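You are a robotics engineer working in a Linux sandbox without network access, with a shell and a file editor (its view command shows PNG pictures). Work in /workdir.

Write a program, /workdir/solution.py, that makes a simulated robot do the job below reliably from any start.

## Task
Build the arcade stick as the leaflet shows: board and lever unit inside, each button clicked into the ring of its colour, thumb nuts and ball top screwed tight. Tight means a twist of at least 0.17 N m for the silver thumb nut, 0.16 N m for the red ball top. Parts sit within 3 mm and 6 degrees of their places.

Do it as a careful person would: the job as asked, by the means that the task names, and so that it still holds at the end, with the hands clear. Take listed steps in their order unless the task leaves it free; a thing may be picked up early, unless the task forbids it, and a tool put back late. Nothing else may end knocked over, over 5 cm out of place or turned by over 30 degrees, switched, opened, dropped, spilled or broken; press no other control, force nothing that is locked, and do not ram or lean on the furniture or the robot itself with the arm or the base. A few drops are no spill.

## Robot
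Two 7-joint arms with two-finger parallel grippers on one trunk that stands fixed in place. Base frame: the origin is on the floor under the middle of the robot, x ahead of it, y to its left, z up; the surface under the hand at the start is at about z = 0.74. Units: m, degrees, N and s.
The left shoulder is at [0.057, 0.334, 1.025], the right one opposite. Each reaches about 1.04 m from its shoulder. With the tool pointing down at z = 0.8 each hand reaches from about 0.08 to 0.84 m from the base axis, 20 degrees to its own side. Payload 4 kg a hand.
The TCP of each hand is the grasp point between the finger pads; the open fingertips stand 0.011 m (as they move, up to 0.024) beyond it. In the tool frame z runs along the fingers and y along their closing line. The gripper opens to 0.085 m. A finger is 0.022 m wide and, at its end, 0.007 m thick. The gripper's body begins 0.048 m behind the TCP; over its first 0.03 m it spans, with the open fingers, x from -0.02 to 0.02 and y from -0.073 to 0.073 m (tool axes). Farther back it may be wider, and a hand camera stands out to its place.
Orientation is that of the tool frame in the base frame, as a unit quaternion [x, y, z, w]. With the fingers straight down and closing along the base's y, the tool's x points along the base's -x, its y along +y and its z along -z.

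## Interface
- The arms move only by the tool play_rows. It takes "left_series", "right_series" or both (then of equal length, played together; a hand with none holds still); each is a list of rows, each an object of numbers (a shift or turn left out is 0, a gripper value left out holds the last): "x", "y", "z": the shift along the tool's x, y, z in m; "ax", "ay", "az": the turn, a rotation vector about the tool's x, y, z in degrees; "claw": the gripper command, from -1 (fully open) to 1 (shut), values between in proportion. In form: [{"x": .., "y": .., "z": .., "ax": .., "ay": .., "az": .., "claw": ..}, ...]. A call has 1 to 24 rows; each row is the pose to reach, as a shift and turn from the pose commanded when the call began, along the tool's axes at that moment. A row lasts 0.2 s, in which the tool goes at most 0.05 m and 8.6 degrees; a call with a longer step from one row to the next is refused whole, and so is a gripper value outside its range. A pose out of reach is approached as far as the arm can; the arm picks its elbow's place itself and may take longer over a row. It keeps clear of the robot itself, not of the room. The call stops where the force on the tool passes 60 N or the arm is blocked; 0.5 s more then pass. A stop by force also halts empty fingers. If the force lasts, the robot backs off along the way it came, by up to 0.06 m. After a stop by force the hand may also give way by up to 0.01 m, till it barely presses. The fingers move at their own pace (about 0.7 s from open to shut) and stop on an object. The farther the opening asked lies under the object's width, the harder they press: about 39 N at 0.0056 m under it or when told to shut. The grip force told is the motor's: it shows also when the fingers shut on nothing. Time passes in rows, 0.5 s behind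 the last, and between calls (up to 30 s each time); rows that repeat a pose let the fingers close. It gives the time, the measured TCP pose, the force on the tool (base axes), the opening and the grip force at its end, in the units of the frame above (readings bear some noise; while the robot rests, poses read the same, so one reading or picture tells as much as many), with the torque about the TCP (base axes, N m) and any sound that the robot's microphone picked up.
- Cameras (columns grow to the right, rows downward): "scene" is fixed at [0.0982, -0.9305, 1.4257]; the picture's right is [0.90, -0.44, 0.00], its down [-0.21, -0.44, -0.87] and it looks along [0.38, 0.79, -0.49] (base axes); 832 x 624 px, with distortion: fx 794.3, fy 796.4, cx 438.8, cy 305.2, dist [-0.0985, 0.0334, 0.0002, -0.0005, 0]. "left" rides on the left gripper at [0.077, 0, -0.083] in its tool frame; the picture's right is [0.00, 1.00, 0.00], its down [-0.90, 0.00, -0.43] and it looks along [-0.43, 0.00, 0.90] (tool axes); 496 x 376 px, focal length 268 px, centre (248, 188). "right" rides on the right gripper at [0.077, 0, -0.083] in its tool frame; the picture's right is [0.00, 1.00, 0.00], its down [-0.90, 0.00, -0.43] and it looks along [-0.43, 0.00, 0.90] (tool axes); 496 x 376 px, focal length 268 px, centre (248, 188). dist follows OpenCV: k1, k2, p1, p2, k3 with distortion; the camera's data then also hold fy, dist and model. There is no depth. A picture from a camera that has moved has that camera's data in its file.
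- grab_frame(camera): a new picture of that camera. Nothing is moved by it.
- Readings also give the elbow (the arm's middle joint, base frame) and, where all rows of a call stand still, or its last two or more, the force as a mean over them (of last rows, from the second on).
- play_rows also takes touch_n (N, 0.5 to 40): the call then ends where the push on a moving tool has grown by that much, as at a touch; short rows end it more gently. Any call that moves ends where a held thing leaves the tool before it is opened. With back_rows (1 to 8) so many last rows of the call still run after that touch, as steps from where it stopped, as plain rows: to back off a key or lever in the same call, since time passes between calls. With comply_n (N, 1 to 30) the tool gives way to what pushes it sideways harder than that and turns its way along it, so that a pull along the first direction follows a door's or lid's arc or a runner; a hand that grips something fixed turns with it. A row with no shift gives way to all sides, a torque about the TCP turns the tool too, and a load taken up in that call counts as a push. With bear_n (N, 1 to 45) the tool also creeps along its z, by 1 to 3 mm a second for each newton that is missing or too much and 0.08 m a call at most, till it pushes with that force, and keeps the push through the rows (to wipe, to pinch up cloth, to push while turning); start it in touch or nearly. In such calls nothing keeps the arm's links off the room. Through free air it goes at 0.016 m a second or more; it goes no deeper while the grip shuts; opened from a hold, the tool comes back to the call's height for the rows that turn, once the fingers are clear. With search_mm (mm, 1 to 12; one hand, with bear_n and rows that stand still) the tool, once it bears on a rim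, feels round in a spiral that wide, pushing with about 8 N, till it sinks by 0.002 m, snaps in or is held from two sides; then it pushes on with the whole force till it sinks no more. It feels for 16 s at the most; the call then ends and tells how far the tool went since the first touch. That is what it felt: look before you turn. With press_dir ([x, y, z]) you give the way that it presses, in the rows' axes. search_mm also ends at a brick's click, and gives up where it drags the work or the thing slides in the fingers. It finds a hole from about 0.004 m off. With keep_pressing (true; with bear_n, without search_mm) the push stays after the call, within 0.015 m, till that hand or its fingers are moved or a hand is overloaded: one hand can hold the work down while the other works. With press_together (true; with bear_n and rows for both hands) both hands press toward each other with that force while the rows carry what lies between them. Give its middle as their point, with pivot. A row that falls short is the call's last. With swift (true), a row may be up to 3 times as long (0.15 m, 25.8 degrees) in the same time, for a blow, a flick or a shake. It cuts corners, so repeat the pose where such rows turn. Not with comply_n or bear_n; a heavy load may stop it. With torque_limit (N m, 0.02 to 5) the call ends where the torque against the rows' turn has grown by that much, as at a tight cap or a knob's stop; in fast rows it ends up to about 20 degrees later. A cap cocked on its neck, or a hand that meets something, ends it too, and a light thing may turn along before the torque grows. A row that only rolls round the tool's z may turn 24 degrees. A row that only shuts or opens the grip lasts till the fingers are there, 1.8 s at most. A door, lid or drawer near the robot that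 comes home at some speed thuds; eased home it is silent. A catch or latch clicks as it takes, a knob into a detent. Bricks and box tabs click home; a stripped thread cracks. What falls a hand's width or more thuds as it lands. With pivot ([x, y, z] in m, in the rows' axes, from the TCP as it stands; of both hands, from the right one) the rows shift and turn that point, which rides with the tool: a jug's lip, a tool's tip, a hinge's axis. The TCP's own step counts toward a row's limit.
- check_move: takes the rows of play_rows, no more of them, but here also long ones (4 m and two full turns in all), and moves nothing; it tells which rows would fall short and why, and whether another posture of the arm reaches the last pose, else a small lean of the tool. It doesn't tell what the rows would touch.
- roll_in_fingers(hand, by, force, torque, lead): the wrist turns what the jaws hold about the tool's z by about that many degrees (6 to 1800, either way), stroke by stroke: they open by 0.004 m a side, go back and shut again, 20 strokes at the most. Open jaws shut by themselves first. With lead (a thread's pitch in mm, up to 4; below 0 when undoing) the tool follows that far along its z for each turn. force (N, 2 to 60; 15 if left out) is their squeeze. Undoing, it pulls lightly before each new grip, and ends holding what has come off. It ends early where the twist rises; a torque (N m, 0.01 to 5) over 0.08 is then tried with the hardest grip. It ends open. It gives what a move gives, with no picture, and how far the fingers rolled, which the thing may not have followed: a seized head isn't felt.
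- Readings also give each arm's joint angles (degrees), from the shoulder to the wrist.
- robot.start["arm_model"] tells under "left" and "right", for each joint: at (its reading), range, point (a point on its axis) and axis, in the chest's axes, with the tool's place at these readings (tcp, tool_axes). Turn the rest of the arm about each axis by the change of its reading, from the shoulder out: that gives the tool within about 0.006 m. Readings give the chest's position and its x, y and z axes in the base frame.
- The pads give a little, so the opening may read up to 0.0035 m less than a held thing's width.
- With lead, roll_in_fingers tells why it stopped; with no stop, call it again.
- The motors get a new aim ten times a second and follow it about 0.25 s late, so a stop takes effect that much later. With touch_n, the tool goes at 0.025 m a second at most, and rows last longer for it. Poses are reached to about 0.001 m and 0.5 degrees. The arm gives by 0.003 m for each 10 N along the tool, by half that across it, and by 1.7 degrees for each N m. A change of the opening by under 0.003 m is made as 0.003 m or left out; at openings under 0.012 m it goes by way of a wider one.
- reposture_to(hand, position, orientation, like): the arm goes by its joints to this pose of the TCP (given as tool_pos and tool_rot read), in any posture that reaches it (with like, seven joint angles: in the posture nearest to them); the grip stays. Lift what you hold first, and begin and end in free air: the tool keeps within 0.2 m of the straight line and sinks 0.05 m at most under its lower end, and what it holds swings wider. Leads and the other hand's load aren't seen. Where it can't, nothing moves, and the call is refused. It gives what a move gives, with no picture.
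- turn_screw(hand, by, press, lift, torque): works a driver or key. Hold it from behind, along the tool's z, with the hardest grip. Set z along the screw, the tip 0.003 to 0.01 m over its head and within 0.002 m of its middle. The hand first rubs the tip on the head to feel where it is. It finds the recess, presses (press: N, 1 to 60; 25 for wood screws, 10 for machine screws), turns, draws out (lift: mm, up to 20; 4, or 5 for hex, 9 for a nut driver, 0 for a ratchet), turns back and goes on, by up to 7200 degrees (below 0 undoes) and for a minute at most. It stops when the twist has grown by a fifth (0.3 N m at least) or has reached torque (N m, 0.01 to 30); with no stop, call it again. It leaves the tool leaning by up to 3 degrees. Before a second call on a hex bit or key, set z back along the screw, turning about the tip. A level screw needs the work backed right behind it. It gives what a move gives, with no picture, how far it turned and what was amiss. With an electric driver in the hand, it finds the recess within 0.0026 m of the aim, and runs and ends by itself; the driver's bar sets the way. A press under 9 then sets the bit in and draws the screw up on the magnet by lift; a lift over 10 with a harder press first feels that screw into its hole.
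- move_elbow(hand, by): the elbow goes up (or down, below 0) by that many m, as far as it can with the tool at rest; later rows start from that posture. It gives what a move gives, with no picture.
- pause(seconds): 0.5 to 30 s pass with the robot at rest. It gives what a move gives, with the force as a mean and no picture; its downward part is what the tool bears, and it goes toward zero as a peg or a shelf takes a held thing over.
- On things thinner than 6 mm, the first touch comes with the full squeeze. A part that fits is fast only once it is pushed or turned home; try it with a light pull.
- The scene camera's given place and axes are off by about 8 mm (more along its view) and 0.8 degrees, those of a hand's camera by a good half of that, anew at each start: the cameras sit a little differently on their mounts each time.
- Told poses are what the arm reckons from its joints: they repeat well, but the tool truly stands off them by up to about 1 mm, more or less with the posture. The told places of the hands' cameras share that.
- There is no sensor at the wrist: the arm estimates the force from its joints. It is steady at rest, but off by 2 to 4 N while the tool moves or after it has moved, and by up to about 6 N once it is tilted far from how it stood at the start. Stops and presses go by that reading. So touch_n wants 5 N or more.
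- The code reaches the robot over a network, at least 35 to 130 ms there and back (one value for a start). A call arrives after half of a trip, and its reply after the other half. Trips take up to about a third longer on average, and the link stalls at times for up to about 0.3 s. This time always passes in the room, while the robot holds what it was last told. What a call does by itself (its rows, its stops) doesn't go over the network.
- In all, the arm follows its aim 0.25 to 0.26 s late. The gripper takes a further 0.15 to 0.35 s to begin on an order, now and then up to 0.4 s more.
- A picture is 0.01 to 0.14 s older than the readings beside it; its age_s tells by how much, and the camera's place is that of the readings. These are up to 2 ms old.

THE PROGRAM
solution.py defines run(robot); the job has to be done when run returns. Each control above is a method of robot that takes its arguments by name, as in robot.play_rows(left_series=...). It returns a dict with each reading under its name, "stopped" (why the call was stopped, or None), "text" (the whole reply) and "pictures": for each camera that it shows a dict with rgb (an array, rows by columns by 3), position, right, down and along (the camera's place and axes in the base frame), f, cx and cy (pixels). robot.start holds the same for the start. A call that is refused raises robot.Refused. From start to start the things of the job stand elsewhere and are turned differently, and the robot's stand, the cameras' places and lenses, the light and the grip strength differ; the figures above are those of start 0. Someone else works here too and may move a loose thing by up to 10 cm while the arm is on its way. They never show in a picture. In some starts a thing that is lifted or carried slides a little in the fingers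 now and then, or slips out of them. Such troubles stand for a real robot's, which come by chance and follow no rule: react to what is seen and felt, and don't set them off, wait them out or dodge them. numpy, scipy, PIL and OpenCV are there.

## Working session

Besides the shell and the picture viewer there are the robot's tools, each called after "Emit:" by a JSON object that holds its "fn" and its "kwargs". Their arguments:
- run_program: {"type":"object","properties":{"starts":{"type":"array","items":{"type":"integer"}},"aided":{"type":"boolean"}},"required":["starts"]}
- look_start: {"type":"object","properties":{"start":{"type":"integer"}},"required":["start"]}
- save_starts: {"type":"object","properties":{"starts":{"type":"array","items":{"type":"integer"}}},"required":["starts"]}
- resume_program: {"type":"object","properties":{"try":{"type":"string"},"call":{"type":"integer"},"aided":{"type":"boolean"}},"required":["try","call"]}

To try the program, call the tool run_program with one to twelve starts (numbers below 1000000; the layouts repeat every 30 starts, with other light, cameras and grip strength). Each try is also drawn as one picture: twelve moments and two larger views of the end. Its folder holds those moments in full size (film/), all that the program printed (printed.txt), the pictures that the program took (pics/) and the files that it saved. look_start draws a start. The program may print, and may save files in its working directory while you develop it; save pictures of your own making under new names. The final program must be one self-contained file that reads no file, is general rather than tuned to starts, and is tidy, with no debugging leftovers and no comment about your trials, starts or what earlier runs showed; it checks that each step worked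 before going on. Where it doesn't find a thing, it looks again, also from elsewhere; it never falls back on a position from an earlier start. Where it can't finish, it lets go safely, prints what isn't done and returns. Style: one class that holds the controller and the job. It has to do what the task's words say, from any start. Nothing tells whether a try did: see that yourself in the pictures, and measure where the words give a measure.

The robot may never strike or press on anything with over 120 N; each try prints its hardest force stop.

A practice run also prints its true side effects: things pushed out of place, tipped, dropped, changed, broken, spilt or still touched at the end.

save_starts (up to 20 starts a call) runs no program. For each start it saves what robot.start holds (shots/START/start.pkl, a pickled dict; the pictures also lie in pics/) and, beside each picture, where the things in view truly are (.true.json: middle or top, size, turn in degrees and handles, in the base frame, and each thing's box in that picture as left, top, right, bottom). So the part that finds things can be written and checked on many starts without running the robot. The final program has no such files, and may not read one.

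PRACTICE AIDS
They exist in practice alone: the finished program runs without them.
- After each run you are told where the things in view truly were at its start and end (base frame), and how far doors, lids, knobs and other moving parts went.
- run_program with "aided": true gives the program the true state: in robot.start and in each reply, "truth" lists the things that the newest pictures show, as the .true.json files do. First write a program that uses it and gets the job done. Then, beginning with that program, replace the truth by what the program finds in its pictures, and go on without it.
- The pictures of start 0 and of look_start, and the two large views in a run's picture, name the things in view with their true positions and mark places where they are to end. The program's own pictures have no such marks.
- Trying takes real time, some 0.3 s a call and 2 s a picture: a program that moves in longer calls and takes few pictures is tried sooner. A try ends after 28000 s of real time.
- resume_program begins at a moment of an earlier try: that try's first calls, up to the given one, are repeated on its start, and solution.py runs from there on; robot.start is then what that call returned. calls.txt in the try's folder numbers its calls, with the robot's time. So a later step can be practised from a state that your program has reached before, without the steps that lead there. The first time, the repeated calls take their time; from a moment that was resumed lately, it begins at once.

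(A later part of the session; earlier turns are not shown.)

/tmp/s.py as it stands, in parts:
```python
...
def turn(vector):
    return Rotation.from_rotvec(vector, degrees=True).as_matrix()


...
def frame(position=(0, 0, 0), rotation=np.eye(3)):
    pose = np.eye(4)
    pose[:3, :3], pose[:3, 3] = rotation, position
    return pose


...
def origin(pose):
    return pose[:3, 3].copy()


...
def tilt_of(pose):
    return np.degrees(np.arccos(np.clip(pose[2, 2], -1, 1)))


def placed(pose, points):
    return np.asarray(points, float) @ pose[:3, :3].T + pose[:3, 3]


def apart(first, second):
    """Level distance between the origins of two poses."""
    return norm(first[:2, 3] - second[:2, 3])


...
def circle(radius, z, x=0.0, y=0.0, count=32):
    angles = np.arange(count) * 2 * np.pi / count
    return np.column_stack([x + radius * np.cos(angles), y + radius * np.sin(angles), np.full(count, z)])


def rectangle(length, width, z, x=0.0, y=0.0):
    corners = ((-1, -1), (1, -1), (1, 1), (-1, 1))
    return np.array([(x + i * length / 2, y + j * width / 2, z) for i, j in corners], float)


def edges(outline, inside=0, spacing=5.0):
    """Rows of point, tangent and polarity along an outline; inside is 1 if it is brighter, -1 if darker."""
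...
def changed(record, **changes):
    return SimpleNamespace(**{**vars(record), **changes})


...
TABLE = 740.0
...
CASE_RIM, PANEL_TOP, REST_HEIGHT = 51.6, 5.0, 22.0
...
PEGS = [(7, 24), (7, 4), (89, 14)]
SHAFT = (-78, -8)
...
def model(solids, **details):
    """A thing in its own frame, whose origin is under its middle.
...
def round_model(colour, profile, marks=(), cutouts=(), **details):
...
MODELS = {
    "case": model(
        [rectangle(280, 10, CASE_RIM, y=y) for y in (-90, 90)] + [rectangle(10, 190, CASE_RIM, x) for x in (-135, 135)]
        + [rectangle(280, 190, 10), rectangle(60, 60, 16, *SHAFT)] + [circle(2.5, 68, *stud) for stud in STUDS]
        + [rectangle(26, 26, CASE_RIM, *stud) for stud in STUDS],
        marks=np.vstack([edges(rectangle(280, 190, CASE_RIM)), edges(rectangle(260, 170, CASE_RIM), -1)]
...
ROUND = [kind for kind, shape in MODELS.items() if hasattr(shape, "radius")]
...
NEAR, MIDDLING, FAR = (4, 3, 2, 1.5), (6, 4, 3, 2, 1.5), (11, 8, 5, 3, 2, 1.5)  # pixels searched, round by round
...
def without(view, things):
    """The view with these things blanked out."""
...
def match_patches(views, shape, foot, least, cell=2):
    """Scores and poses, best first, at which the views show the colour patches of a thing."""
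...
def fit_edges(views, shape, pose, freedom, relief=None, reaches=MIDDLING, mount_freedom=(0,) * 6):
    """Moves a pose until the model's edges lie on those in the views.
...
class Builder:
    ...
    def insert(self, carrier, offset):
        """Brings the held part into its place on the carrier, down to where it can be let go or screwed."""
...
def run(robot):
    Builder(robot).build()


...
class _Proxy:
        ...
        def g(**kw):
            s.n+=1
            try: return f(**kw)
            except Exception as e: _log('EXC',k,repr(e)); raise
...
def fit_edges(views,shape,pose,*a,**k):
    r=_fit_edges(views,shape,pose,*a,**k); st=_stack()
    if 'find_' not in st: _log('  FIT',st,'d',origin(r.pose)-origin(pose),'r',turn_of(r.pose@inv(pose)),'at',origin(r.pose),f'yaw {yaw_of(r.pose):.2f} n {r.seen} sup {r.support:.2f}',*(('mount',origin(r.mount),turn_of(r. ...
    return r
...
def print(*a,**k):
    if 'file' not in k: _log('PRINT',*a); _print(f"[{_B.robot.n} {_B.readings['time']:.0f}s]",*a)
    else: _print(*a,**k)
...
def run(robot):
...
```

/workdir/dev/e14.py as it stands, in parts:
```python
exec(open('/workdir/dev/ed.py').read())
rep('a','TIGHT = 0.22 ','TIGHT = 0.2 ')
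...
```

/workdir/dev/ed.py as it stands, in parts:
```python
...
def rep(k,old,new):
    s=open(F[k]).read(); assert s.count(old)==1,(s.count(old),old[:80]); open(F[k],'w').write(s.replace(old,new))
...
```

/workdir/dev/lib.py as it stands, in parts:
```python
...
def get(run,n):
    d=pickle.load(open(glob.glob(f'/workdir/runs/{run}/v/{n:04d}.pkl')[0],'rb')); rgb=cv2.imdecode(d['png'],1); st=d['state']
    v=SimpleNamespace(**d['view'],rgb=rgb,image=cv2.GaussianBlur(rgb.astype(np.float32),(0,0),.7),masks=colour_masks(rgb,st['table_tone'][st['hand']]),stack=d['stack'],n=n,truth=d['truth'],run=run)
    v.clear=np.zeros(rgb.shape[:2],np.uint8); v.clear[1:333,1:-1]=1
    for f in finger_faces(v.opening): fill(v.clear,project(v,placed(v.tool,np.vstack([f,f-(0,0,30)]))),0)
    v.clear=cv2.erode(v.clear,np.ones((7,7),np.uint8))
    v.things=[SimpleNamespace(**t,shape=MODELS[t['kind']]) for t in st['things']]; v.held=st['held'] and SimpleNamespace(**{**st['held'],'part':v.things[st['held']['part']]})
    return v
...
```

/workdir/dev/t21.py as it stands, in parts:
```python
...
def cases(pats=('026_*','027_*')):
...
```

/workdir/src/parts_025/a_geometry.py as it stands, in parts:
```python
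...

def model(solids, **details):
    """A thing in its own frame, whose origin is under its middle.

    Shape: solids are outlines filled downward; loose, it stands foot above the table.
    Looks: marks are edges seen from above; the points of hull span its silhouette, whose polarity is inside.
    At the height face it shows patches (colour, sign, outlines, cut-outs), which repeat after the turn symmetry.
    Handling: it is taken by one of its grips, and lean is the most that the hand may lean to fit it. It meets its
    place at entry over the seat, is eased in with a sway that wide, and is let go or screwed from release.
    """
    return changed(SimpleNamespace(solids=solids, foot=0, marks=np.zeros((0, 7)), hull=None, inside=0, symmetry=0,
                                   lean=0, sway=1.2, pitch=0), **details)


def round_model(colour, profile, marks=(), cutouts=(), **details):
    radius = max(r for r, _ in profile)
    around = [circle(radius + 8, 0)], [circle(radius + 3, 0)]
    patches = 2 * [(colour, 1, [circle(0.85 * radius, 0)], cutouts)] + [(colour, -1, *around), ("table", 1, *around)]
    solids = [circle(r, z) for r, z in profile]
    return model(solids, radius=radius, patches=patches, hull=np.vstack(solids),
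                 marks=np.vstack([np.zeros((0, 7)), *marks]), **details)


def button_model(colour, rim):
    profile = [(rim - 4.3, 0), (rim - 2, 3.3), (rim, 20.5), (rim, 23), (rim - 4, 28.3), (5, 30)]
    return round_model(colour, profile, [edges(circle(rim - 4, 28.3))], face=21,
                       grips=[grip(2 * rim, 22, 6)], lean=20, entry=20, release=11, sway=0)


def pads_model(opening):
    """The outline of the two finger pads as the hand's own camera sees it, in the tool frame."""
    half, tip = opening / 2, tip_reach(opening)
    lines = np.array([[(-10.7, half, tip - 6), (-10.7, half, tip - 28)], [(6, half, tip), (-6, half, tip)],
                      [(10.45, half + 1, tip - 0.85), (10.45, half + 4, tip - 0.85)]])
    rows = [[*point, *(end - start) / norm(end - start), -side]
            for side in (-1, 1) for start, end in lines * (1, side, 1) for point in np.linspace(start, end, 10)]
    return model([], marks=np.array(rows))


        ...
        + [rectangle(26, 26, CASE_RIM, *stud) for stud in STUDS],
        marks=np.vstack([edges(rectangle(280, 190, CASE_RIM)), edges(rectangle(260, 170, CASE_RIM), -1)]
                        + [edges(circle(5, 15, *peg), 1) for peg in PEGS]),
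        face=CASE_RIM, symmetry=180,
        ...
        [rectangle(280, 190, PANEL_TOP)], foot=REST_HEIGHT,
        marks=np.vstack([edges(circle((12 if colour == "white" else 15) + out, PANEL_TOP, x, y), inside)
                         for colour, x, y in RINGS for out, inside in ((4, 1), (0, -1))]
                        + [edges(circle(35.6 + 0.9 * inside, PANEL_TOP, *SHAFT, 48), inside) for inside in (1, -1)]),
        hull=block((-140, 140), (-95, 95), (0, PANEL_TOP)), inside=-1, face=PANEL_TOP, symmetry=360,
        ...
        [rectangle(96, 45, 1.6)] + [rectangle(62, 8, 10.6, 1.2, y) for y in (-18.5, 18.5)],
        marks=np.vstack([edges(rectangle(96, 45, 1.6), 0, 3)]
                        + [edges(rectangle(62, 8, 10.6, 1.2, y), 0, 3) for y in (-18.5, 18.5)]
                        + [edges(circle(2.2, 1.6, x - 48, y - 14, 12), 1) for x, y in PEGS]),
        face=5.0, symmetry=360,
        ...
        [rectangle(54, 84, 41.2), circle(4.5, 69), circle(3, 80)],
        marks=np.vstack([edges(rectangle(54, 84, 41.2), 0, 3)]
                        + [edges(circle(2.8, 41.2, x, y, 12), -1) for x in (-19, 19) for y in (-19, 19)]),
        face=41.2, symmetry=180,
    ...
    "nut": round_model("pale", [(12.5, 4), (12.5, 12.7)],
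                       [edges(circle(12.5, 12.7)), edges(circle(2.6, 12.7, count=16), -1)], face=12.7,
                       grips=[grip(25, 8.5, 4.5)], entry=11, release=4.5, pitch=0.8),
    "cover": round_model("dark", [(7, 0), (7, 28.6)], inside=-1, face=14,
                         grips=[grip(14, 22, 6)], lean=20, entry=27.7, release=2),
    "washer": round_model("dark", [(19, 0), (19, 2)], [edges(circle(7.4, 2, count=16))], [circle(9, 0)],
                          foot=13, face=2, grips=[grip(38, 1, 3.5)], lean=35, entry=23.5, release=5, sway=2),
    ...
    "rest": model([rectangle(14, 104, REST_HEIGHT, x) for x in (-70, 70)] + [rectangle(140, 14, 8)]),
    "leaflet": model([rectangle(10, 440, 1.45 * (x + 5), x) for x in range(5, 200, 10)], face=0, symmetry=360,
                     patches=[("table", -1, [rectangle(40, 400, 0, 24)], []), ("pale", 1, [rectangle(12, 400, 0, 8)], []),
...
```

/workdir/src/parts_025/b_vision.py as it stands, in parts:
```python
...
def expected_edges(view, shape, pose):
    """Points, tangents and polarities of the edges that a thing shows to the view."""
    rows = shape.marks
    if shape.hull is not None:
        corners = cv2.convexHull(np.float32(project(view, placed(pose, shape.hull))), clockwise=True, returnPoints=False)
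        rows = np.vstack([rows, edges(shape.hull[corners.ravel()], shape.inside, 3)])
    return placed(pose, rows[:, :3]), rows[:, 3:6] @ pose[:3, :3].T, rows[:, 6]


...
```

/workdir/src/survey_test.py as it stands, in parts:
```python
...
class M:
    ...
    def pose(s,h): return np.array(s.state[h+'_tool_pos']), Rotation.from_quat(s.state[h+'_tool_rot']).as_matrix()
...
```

View /workdir/v/a.png

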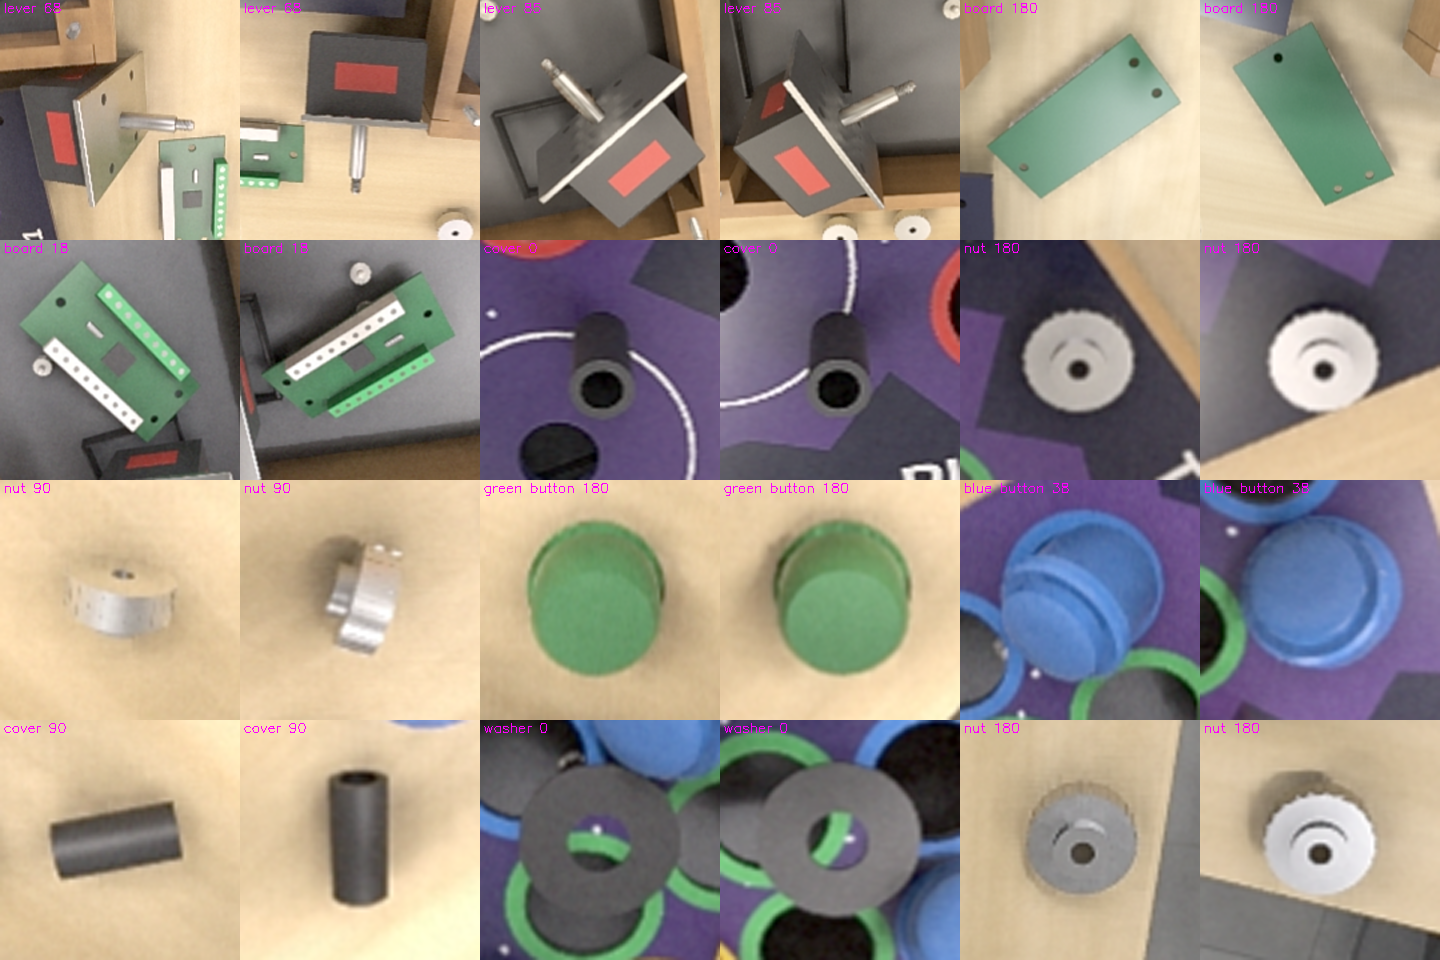

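```bash
cd /workdir && cat dev/ed.py
cat > dev/e15.py <<'E'
exec(open('/workdir/dev/ed.py').read())
rep('a','''    Looks: marks are edges seen from above; the points of hull span its silhouette, whose polarity is inside.
    At the height face it shows patches (colour, sign, outlines, cut-outs), which repeat after the turn symmetry.
''','''    Looks: marks and undermarks are the edges on its top and its underside; the points of hull span its silhouette,
    whose polarity is inside. At the height face it shows patches (colour, sign, outlines, cut-outs), which repeat
    after the turn symmetry.
''')
rep('a','''    return changed(SimpleNamespace(solids=solids, foot=0, marks=np.zeros((0, 7)), hull=None, inside=0, symmetry=0,
                                   lean=0, sway=1.2, pitch=0), **details)
''','''    return changed(SimpleNamespace(solids=solids, foot=0, hull=None, inside=0, face=0, symmetry=0, lean=0, sway=1.2,
                                   pitch=0, marks=np.vstack([np.zeros((0, 7)), *marks]),
                                   undermarks=np.vstack([np.zeros((0, 7)), *undermarks])), **details)
''')
rep('a','def model(solids, **details):','def model(solids, marks=(), undermarks=(), **details):')
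rep('a','def round_model(colour, profile, marks=(), cutouts=(), **details):','def round_model(colour, profile, cutouts=(), **details):')
rep('a','''hull=np.vstack(solids),
                 marks=np.vstack([np.zeros((0, 7)), *marks]), **details)''','hull=np.vstack(solids), **details)')
rep('a','profile, [edges(circle(rim - 4, 28.3))], face=21,','profile, marks=[edges(circle(rim - 4, 28.3))], face=21,')
rep('a','return model([], marks=np.array(rows))','return model([], undermarks=rows)')
rep('a','''marks=np.vstack([edges(rectangle(280, 190, CASE_RIM)), edges(rectangle(260, 170, CASE_RIM), -1)]
                        + [edges(circle(5, 15, *peg), 1) for peg in PEGS]),''','''marks=[edges(rectangle(280, 190, CASE_RIM)), edges(rectangle(260, 170, CASE_RIM), -1)]
        + [edges(circle(5, 15, *peg), 1) for peg in PEGS],''')
rep('a','''marks=np.vstack([edges(circle((12 if colour == "white" else 15) + out, PANEL_TOP, x, y), inside)
                         for colour, x, y in RINGS for out, inside in ((4, 1), (0, -1))]
                        + [edges(circle(35.6 + 0.9 * inside, PANEL_TOP, *SHAFT, 48), inside) for inside in (1, -1)]),''',
'''marks=[edges(circle((12 if colour == "white" else 15) + out, PANEL_TOP, x, y), inside)
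               for colour, x, y in RINGS for out, inside in ((4, 1), (0, -1))]
        + [edges(circle(35.6 + 0.9 * inside, PANEL_TOP, *SHAFT, 48), inside) for inside in (1, -1)],''')
rep('a','''marks=np.vstack([edges(rectangle(96, 45, 1.6), 0, 3)]
                        + [edges(rectangle(62, 8, 10.6, 1.2, y), 0, 3) for y in (-18.5, 18.5)]
                        + [edges(circle(2.2, 1.6, x - 48, y - 14, 12), 1) for x, y in PEGS]),''',
'''marks=[edges(rectangle(96, 45, 1.6), 0, 3)] + [edges(rectangle(62, 8, 10.6, 1.2, y), 0, 3) for y in (-18.5, 18.5)]
        + [edges(circle(2.2, 1.6, x - 48, y - 14, 12), 1) for x, y in PEGS],
        undermarks=[edges(rectangle(96, 45, 0), 0, 3)] + [edges(circle(2.2, 0, x - 48, y - 14, 12)) for x, y in PEGS],''')
rep('a','''marks=np.vstack([edges(rectangle(54, 84, 41.2), 0, 3)]
                        + [edges(circle(2.8, 41.2, x, y, 12), -1) for x in (-19, 19) for y in (-19, 19)]),''',
'''marks=[edges(rectangle(54, 84, 41.2), 0, 3)]
        + [edges(circle(2.8, 41.2, x, y, 12), -1) for x in (-19, 19) for y in (-19, 19)],''')
rep('a','''                       [edges(circle(12.5, 12.7)), edges(circle(2.6, 12.7, count=16), -1)], face=12.7,
''','''                       marks=[edges(circle(12.5, 12.7)), edges(circle(2.6, 12.7, count=16), -1)], face=12.7,
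                       undermarks=[edges(circle(r, z, count=16)) for r, z in ((12.5, 4), (6, 0), (2.6, 0))],
''')
rep('a','''[(19, 0), (19, 2)], [edges(circle(7.4, 2, count=16))], [circle(9, 0)],''','''[(19, 0), (19, 2)], [circle(9, 0)], marks=[edges(circle(7.4, 2, count=16))],''')
rep('a','''range(5, 200, 10)], face=0, symmetry''','''range(5, 200, 10)], symmetry''')
rep('b','''    rows = shape.marks
''','''    rows = shape.marks if origin(inv(pose) @ view.camera)[2] > shape.face else shape.undermarks
''')
E
python dev/e15.py
cat > dev/t22.py <<'E'
import sys; sys.path.insert(0,'/workdir/dev')
from t21 import *
import t21
from multiprocessing import Pool
cv2.setNumThreads(1)
def spots_of(views,shape,n):
    m=sorted((x for h in (0,12,27,42,57,68) for x in match_patches(views,shape,TABLE+h,0.05)),key=lambda x:-x[0]); out=[]
    for s,p in m:
        if all(apart(p,q)>25 for _,q in out): out.append((s,p))
    return out[:n]
def fit_any(views,kind,spot,relief):
    shape=MODELS[kind]; fits=[]
    mid=placed(spot,(0,0,shape.face)); half=np.vstack(shape.solids)[:,2].max()/2 if kind in ROUND else shape.face
    for tilt in ((0,40,90,180) if kind in ROUND else (0,15,180)):
        for way in range(0,360,45 if tilt%180 else 180):
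          for yaw in ((0,) if kind in ROUND else (0,180)):
            if tilt%180==0 and way: continue
            start=frame(mid,spot[:3,:3]@turn([0,0,yaw])@turn(turn([0,0,way])@(tilt,0,0)))@frame((0,0,-half))
            own=relief if kind in ROUND else relief
            fits.append(fit_edges(views,shape,start,(5,5,5,10,10,10),own,FAR))
    return sorted(fits,key=lambda f:-f.seen*(f.support-.5))
def one(c):
    shape=MODELS[c.kind]; out=f'{c.run[2]}_{c.run[-2:]} {c.n} {c.kind[:6]} t{c.tilt} z{c.c[2]-740:.0f}'; t0=time.time()
    mid=(0,0,np.vstack(shape.solids)[:,2].max()/2)
    for ns in (c.wide,c.close):
        vs=[get(c.run,n) for n in ns]; others=[t for t in vs[0].things if t.quality or t.kind not in('board','lever','panel')]
        vs=[without(v,[t for t in others if t.kind not in('case','panel','rest','spool')]) for v in vs]
        sp=spots_of(vs,shape,3); res=[fit_any(vs,c.kind,p,None) for s,p in sp]
        if not res: out+=' | none'; continue
        k=max(range(len(res)),key=lambda k:res[k][0].seen*(res[k][0].support-.5)); f=res[k][0]
        alt=next((g for g in res[k] if g.pose[:3,2]@f.pose[:3,2]<.9),f)
        out+=f' | k{k} sc{sp[k][0]:.2f} e{norm(placed(f.pose,mid)-c.c):.1f} t{tilt_of(f.pose):.0f} n{f.seen} s{f.support:.2f} (t{tilt_of(alt.pose):.0f} n{alt.seen} {alt.support:.2f})'
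    return out+f' {time.time()-t0:.0f}s'
if __name__=='__main__':
    cs=[c for c in cases() if len(sys.argv)<2 or any(k in c.kind for k in sys.argv[1:])]
    with Pool(8) as p: print('\n'.join(p.map(one,sorted(cs,key=lambda c:c.kind))))
E
nproc; time python dev/t22.py
```

```text
F={k:f'/workdir/src/parts/{n}.py' for k,n in dict(a='a_geometry',b='b_vision',c='c_class').items()}
def rep(k,old,new):
    s=open(F[k]).read(); assert s.count(old)==1,(s.count(old),old[:80]); open(F[k],'w').write(s.replace(old,new))
def fn(k,name,new):
    "replace a whole def by name"
    import re
    s=open(F[k]).read(); m=re.search(rf'^( *)def {name}\(',s,re.M); ind=m.group(1)
    e=re.compile(rf'\n\n+(?= {{0,{len(ind)}}}\S)').search(s,m.end()); end=e.start() if e else len(s.rstrip())
    open(F[k],'w').write(s[:m.start()]+new.strip('\n')+s[end:] if new.strip() else s[:m.start()]+s[e.end():])
2
7_31 305 blue b t38 z63 | k2 sc0.46 e112.0 t177 n39 s0.64 (t96 n67 0.51) | k2 sc0.43 e0.6 t38 n238 s0.86 (t106 n188 0.64) 7s
7_41 312 blue b t38 z63 | k1 sc0.43 e111.0 t86 n76 s0.86 (t89 n76 0.75) | k1 sc0.42 e0.9 t37 n238 s0.85 (t55 n250 0.56) 7s
6_t0 91 board t0 z5 | k0 sc0.82 e1.0 t1 n654 s0.86 (t180 n390 0.77) | k0 sc0.76 e0.7 t0 n654 s0.90 (t179 n390 0.86) 38s
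6_t0 117 board t9 z23 | k0 sc0.79 e0.4 t9 n654 s0.69 (t176 n390 0.48) | k0 sc0.72 e0.5 t9 n654 s0.74 (t179 n390 0.63) 41s
6_32 70 board t16 z21 | k0 sc0.73 e1.0 t15 n654 s0.77 (t164 n390 0.91) | k0 sc0.68 e1.1 t15 n654 s0.79 (t165 n390 0.91) 29s
6_35 68 board t0 z5 | k0 sc0.80 e0.8 t1 n650 s0.92 (t178 n384 0.77) | k0 sc0.77 e0.7 t0 n654 s0.87 (t180 n390 0.83) 34s
6_35 94 board t0 z5 | k0 sc0.79 e0.7 t0 n654 s0.89 (t179 n390 0.83) | k0 sc0.77 e1.1 t0 n654 s0.87 (t163 n390 0.62) 32s
6_35 120 board t0 z5 | k0 sc0.79 e0.7 t1 n654 s0.88 (t158 n390 0.70) | k0 sc0.75 e0.6 t0 n654 s0.91 (t164 n390 0.57) 34s
6_35 146 board t0 z15 | k0 sc0.72 e1.2 t1 n572 s0.63 (t165 n341 0.50) | k0 sc0.79 e1.2 t0 n654 s0.72 (t173 n390 0.50) 27s
6_38 68 board t180 z5 | k0 sc0.55 e0.9 t179 n390 s0.94 (t2 n654 0.52) | k0 sc0.52 e0.8 t179 n390 s0.92 (t2 n654 0.56) 38s
6_41 95 board t0 z5 | k0 sc0.85 e1.2 t1 n654 s0.94 (t180 n390 0.93) | k0 sc0.80 e1.1 t0 n654 s0.92 (t179 n390 0.88) 33s
6_41 121 board t18 z22 | k0 sc0.58 e1.1 t19 n651 s0.73 (t157 n388 0.71) | k0 sc0.70 e0.9 t18 n654 s0.73 (t160 n390 0.53) 29s
7_31 331 cover t0 z71 | k1 sc0.44 e182.9 t97 n52 s0.69 (t42 n55 0.64) | k0 sc0.49 e182.5 t88 n20 s0.65 (t90 n19 0.58) 7s
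7_41 338 cover t90 z7 | k0 sc0.64 e1.0 t92 n150 s1.00 (t91 n150 1.00) | k0 sc0.64 e0.5 t90 n146 s1.00 (t90 n146 0.99) 7s
7_48 278 cover t90 z7 | k0 sc0.71 e1.4 t84 n120 s1.00 (t92 n119 1.00) | k0 sc0.69 e1.3 t91 n150 s1.00 (t90 n150 1.00) 7s
7_31 278 green  t83 z16 | k0 sc0.95 e0.6 t84 n248 s0.87 (t95 n147 0.80) | k0 sc0.94 e0.6 t84 n220 s0.80 (t96 n188 0.71) 8s
7_41 285 green  t180 z15 | k0 sc0.82 e0.8 t180 n132 s0.93 (t3 n218 0.75) | k0 sc0.82 e0.9 t179 n132 s0.92 (t4 n228 0.66) 7s
6_t0 41 lever t0 z40 | k0 sc0.97 e0.5 t0 n420 s0.97 (t180 n0 0.00) | k0 sc0.94 e0.3 t1 n420 s0.94 (t180 n0 0.00) 10s
6_t0 67 lever t0 z40 | k0 sc0.89 e0.5 t2 n371 s0.98 (t180 n0 0.00) | k0 sc0.67 e95.7 t0 n309 s0.65 (t180 n0 0.00) 10s
6_31 44 lever t0 z40 | k0 sc0.94 e0.8 t0 n379 s0.97 (t180 n0 0.00) | k0 sc0.96 e0.5 t1 n377 s0.97 (t180 n0 0.00) 9s
6_31 71 lever t0 z40 | k0 sc0.86 e0.8 t0 n320 s1.00 (t180 n0 0.00) | k0 sc0.88 e0.6 t0 n331 s0.98 (t180 n0 0.00) 9s
6_31 97 lever t0 z40 | k0 sc0.85 e0.2 t1 n327 s0.99 (t180 n0 0.00) | k0 sc0.88 e0.3 t0 n330 s0.98 (t180 n0 0.00) 10s
6_31 124 lever t0 z40 | k0 sc0.78 e0.5 t0 n285 s0.99 (t180 n0 0.00) | k0 sc0.83 e0.2 t1 n294 s0.94 (t180 n0 0.00) 9s
6_31 150 lever t0 z40 | k0 sc0.78 e0.5 t1 n287 s0.99 (t180 n0 0.00) | k0 sc0.83 e0.4 t0 n289 s0.92 (t180 n0 0.00) 9s
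6_32 44 lever t68 z39 | k0 sc0.53 e211.6 t40 n131 s0.82 (t15 n0 0.00) | k0 sc0.39 e120.1 t180 n0 s0.00 (t4 n197 0.20) 9s
6_35 43 lever t85 z46 | k0 sc0.42 e436.6 t180 n0 s0.00 (t17 n64 0.33) | k0 sc0.45 e79.1 t180 n0 s0.00 (t2 n396 0.18) 9s
6_38 43 lever t0 z40 | k0 sc0.93 e0.7 t1 n387 s0.97 (t180 n0 0.00) | k0 sc0.98 e57.1 t0 n420 s0.94 (t180 n0 0.00) 10s
6_41 43 lever t0 z40 | k0 sc0.92 e0.8 t1 n379 s0.98 (t180 n0 0.00) | k0 sc0.92 e0.4 t0 n381 s0.90 (t180 n0 0.00) 10s
6_41 70 lever t0 z59 | k0 sc0.48 e26.0 t180 n0 s0.00 (t5 n349 0.47) | k0 sc0.68 e0.6 t1 n420 s0.99 (t180 n0 0.00) 11s
7_31 87 nut t0 z6 | k2 sc0.66 e318.5 t2 n252 s0.97 (t178 n252 0.67) | k0 sc0.96 e0.6 t1 n252 s0.96 (t178 n252 0.69) 9s
7_31 114 nut t0 z68 | k2 sc0.54 e156.7 t4 n252 s0.93 (t175 n252 0.62) | k0 sc0.76 e157.3 t2 n140 s0.91 (t98 n130 0.58) 8s
7_31 139 nut t0 z68 | k0 sc0.97 e195.7 t6 n252 s0.87 (t178 n252 0.82) | k1 sc0.53 e0.7 t1 n252 s0.95 (t178 n252 0.63) 8s
7_32 66 nut t0 z63 | k2 sc0.47 e1.1 t3 n252 s0.76 (t41 n252 0.58) | k1 sc0.47 e0.8 t3 n252 s0.91 (t158 n252 0.54) 8s
7_32 92 nut t0 z63 | k1 sc0.49 e91.9 t81 n30 s0.87 (t45 n31 0.84) | k0 sc0.55 e282.9 t39 n69 s0.68 (t143 n78 0.42) 7s
7_32 118 nut t180 z63 | k2 sc0.50 e124.7 t42 n50 s0.58 (t85 n11 0.73) | k1 sc0.50 e2.6 t9 n252 s0.75 (t179 n252 0.71) 6s
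7_41 65 nut t0 z63 | k2 sc0.47 e263.2 t130 n83 s0.70 (t47 n63 0.62) | k2 sc0.49 e230.6 t130 n96 s0.67 (t132 n80 0.49) 8s
7_41 91 nut t0 z63 | k0 sc0.52 e397.8 t139 n90 s0.69 (t66 n75 0.47) | k0 sc0.41 e1.0 t4 n252 s0.87 (t165 n252 0.53) 8s
7_41 118 nut t90 z12 | k0 sc0.71 e0.8 t90 n252 s0.78 (t60 n252 0.61) | k0 sc0.57 e0.8 t87 n252 s0.85 (t93 n252 0.65) 8s
7_41 145 nut t0 z63 | k2 sc0.40 e418.6 t43 n77 s0.75 (t43 n49 0.43) | k2 sc0.41 e1.0 t3 n212 s0.91 (t168 n221 0.54) 7s
7_48 64 nut t180 z6 | k0 sc0.89 e2.8 t4 n252 s0.93 (t178 n252 0.90) | k0 sc0.86 e1.1 t179 n252 s0.86 (t1 n252 0.81) 8s
7_48 91 nut t0 z63 | k1 sc0.52 e1.2 t2 n165 s0.96 (t67 n157 0.62) | k2 sc0.45 e111.4 t48 n34 s0.88 (t41 n48 0.73) 7s
7_48 117 nut t90 z12 | k1 sc0.50 e193.5 t44 n45 s0.76 (t92 n13 0.69) | k1 sc0.48 e83.1 t45 n143 s0.46 (t17 n139 0.38) 7s
7_48 143 nut t90 z12 | k0 sc0.53 e0.7 t90 n252 s0.80 (t80 n252 0.61) | k0 sc0.51 e0.9 t89 n252 s0.83 (t90 n250 0.68) 7s
6_t0 144 panel t14 z42 | k0 sc0.09 e0.4 t14 n2949 s0.96 (t176 n633 0.38) | k1 sc0.06 e0.5 t14 n2460 s0.98 (t166 n466 0.62) 72s
6_31 177 panel t0 z70 | k0 sc0.17 e0.9 t0 n1117 s0.89 (t180 n386 0.76) | k0 sc0.29 e0.7 t0 n2540 s0.96 (t180 n476 0.94) 74s
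6_32 97 panel t13 z42 | k0 sc0.16 e1.2 t13 n2750 s0.95 (t179 n504 0.34) | k0 sc0.06 e160.6 t170 n377 s0.27 (t11 n753 0.18) 44s
6_35 173 panel t14 z45 | k0 sc0.11 e0.9 t14 n2800 s0.97 (t171 n616 0.31) | k0 sc0.05 e220.7 t169 n220 s0.11 (t16 n329 0.12) 69s
6_38 94 panel t0 z24 | k0 sc0.31 e0.7 t0 n2936 s0.94 (t180 n762 0.87) | k0 sc0.14 e0.9 t0 n2572 s0.92 (t180 n573 0.88) 49s
6_38 121 panel t0 z54 | k0 sc0.14 e0.3 t0 n1488 s0.91 (t180 n433 0.94) | k0 sc0.14 e0.6 t0 n2610 s0.95 (t180 n520 0.93) 68s
6_41 148 panel t4 z23 | k0 sc0.37 e1.0 t4 n2843 s0.93 (t176 n688 0.81) | k0 sc0.20 e0.8 t4 n2504 s0.89 (t177 n439 0.72) 47s
7_31 201 red bu t36 z64 | k1 sc0.50 e222.8 t102 n81 s0.56 (t177 n27 0.63) | k0 sc0.41 e1.1 t36 n240 s0.92 (t157 n140 0.64) 8s
7_31 226 red bu t0 z17 | k0 sc0.76 e1.2 t4 n190 s0.88 (t90 n193 0.64) | k0 sc0.79 e0.6 t0 n212 s0.84 (t102 n205 0.59) 7s
7_41 208 red bu t0 z72 | k1 sc0.48 e1.0 t1 n232 s0.91 (t26 n240 0.59) | k1 sc0.47 e0.8 t0 n228 s0.81 (t33 n240 0.61) 7s
7_41 234 red bu t0 z72 | k2 sc0.39 e45.6 t95 n197 s0.64 (t94 n189 0.62) | k1 sc0.42 e49.7 t61 n208 s0.71 (t94 n206 0.62) 7s
7_41 365 washer t0 z58 | k2 sc0.31 e279.5 t44 n68 s0.63 (t87 n54 0.57) | k1 sc0.27 e201.4 t46 n8 s0.62 (t40 n0 0.00) 6s
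7_31 253 yellow t0 z53 | k0 sc0.47 e183.6 t98 n114 s0.77 (t43 n40 0.75) | k0 sc0.45 e1.1 t1 n214 s0.72 (t51 n233 0.65) 8s
7_41 260 yellow t0 z15 | k0 sc0.66 e1.0 t4 n197 s0.85 (t97 n192 0.70) | k0 sc0.74 e0.6 t1 n204 s0.87 (t92 n194 0.61) 8s
7_48 214 yellow t0 z15 | k0 sc0.94 e1.3 t2 n195 s0.82 (t158 n109 0.71) | k0 sc0.95 e1.0 t0 n228 s0.86 (t98 n222 0.62) 7s
real	3m10.742s
user	6m14.634s
sys	0m1.073s
```

```bash
cd /workdir && sed -n 285,300p src/parts/c_class.py; cat dev/t20.py; cat > dev/t23.py <<'E'
import sys; sys.path.insert(0,'/workdir/dev')
from t22 import *
def variants(rim=16.5):
    for name,foot,um in (('old',[(rim-4.3,0),(rim-2,3.3)],[]),('old+um',[(rim-4.3,0),(rim-2,3.3)],[edges(circle(rim-4.3,0))]),('old+um2',[(rim-4.3,0),(rim-2,3.3)],[edges(circle(rim-2,3.3))]),('sq+um',[(rim-2,0)],[edges(circle(rim-2,0))]),('sq1.8+um',[(rim-1.8,0)],[edges(circle(rim-1.8,0))])):
        yield name,round_model('green',foot+[(rim,20.5),(rim,23),(rim-4,28.3),(5,30)],marks=[edges(circle(rim-4,28.3))],undermarks=um,face=21)
for c in cases():
    if 'button' in c.kind and c.c[2]<760:
        vs=[get(c.run,n) for n in c.close]; f=fit_any(vs,c.kind,frame(c.c-(0,0,21)),None)[0]
        print(c.kind,c.tilt,[(n,round(fit_edges(vs,m,f.pose,(5,5,5,10,10,10),None,NEAR).support,2)) for n,m in variants()])
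E
python dev/t23.py | sed 's/np.float64//g'
```

```text
            grasp = self.grasp_for(self.hand, part, most_lean, grips)
            if not grasp:
                raise RuntimeError(f"there is no room to take the {kind}")
            self.travel(raised(grasp.tool, height), grasp.opening)
            view, relative = self.look(), inv(part.pose) @ grasp.tool
            if kind in ROUND and height == 100:
                if not any(each is part for each in self.note_round(view)):
                    self.miss(part, "is not where it was")
                if part.kind != kind:
                    raise RuntimeError(f"what seemed a {kind} is a {part.kind}")
            else:
                self.confirm(part, view, (4, 4, 0, 0, 0, 0 if kind in ROUND else 2))
        tool = part.pose @ relative
        self.move(within_reach(self.hand, raised(tool, 28)))
        if not self.move(tool, 5, touch_n=8):
            raise RuntimeError(f"the fingers met something by the {kind}")
# seat looks after round steps
exec(open('/workdir/dev/lib.py').read())
import os,re
R=[];ims={}
for run in [os.path.basename(d) for p in sys.argv[1:] for d in sorted(glob.glob(f'/workdir/runs/{p}*'))]:
    for n in calls(run):
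        d=pickle.load(open(f'/workdir/runs/{run}/v/{n:04d}.pkl','rb'))
        if d['stack']: continue
        v=get(run,n); p=next(t for t in v.things if t.kind=='panel'); t=max((t for t in v.things if t.fitted and t.kind in ROUND and apart(t.pose,v.tool)<20),key=lambda t:t.pose[2,3])
        rel=relief_of([e for e in v.things if e is not t and not(t.kind in('cover','ball') and e.kind in('lever','cover'))])
        pf=fit_edges([v],p.shape,p.pose,(2,2,.3,0,0,.5),relief_of(v.things),FAR); seat=pf.pose@inv(p.pose)@t.pose
        f=fit_edges([v],t.shape,seat,(.5,.5,2,0,0,0),rel,MIDDLING); g=fit_edges([v],t.shape,raised(seat,-5),(.5,.5,2,0,0,0),None,MIDDLING)
        R.append((t.kind,f.support,f.seen,f.pose[2,3]-seat[2,3],apart(f.pose,seat),g.support,g.pose[2,3]-seat[2,3]+5,pf.support)); ims.setdefault(t.kind,[]).append((f.support,draw(v,[(t.shape,f.pose)],1.6)[200:370,310:480]))
for k in ims:
    print(k,len(ims[k]),*[f'{nm} {np.percentile([r[i+1] for r in R if r[0]==k],[0,50,100])}' for i,nm in enumerate('sup seen dz dxy wrong-sup wrong-dz panel'.split())])
cv2.imwrite('v/a.png',np.vstack([np.hstack([i for s,i in sorted(ims[k],key=lambda x:x[0])[:7]]) for k in ims]))
red button 0 [('old', (0.84)), ('old+um', (0.84)), ('old+um2', (0.84)), ('sq+um', (0.81)), ('sq1.8+um', (0.75))]
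green button 83 [('old', (0.8)), ('old+um', (0.8)), ('old+um2', (0.73)), ('sq+um', (0.62)), ('sq1.8+um', (0.56))]
yellow button 0 [('old', (0.86)), ('old+um', (0.86)), ('old+um2', (0.86)), ('sq+um', (0.8)), ('sq1.8+um', (0.78))]
green button 180 [('old', (0.91)), ('old+um', (0.86)), ('old+um2', (0.8)), ('sq+um', (0.73)), ('sq1.8+um', (0.7))]
yellow button 0 [('old', (0.87)), ('old+um', (0.87)), ('old+um2', (0.87)), ('sq+um', (0.83)), ('sq1.8+um', (0.79))]
```

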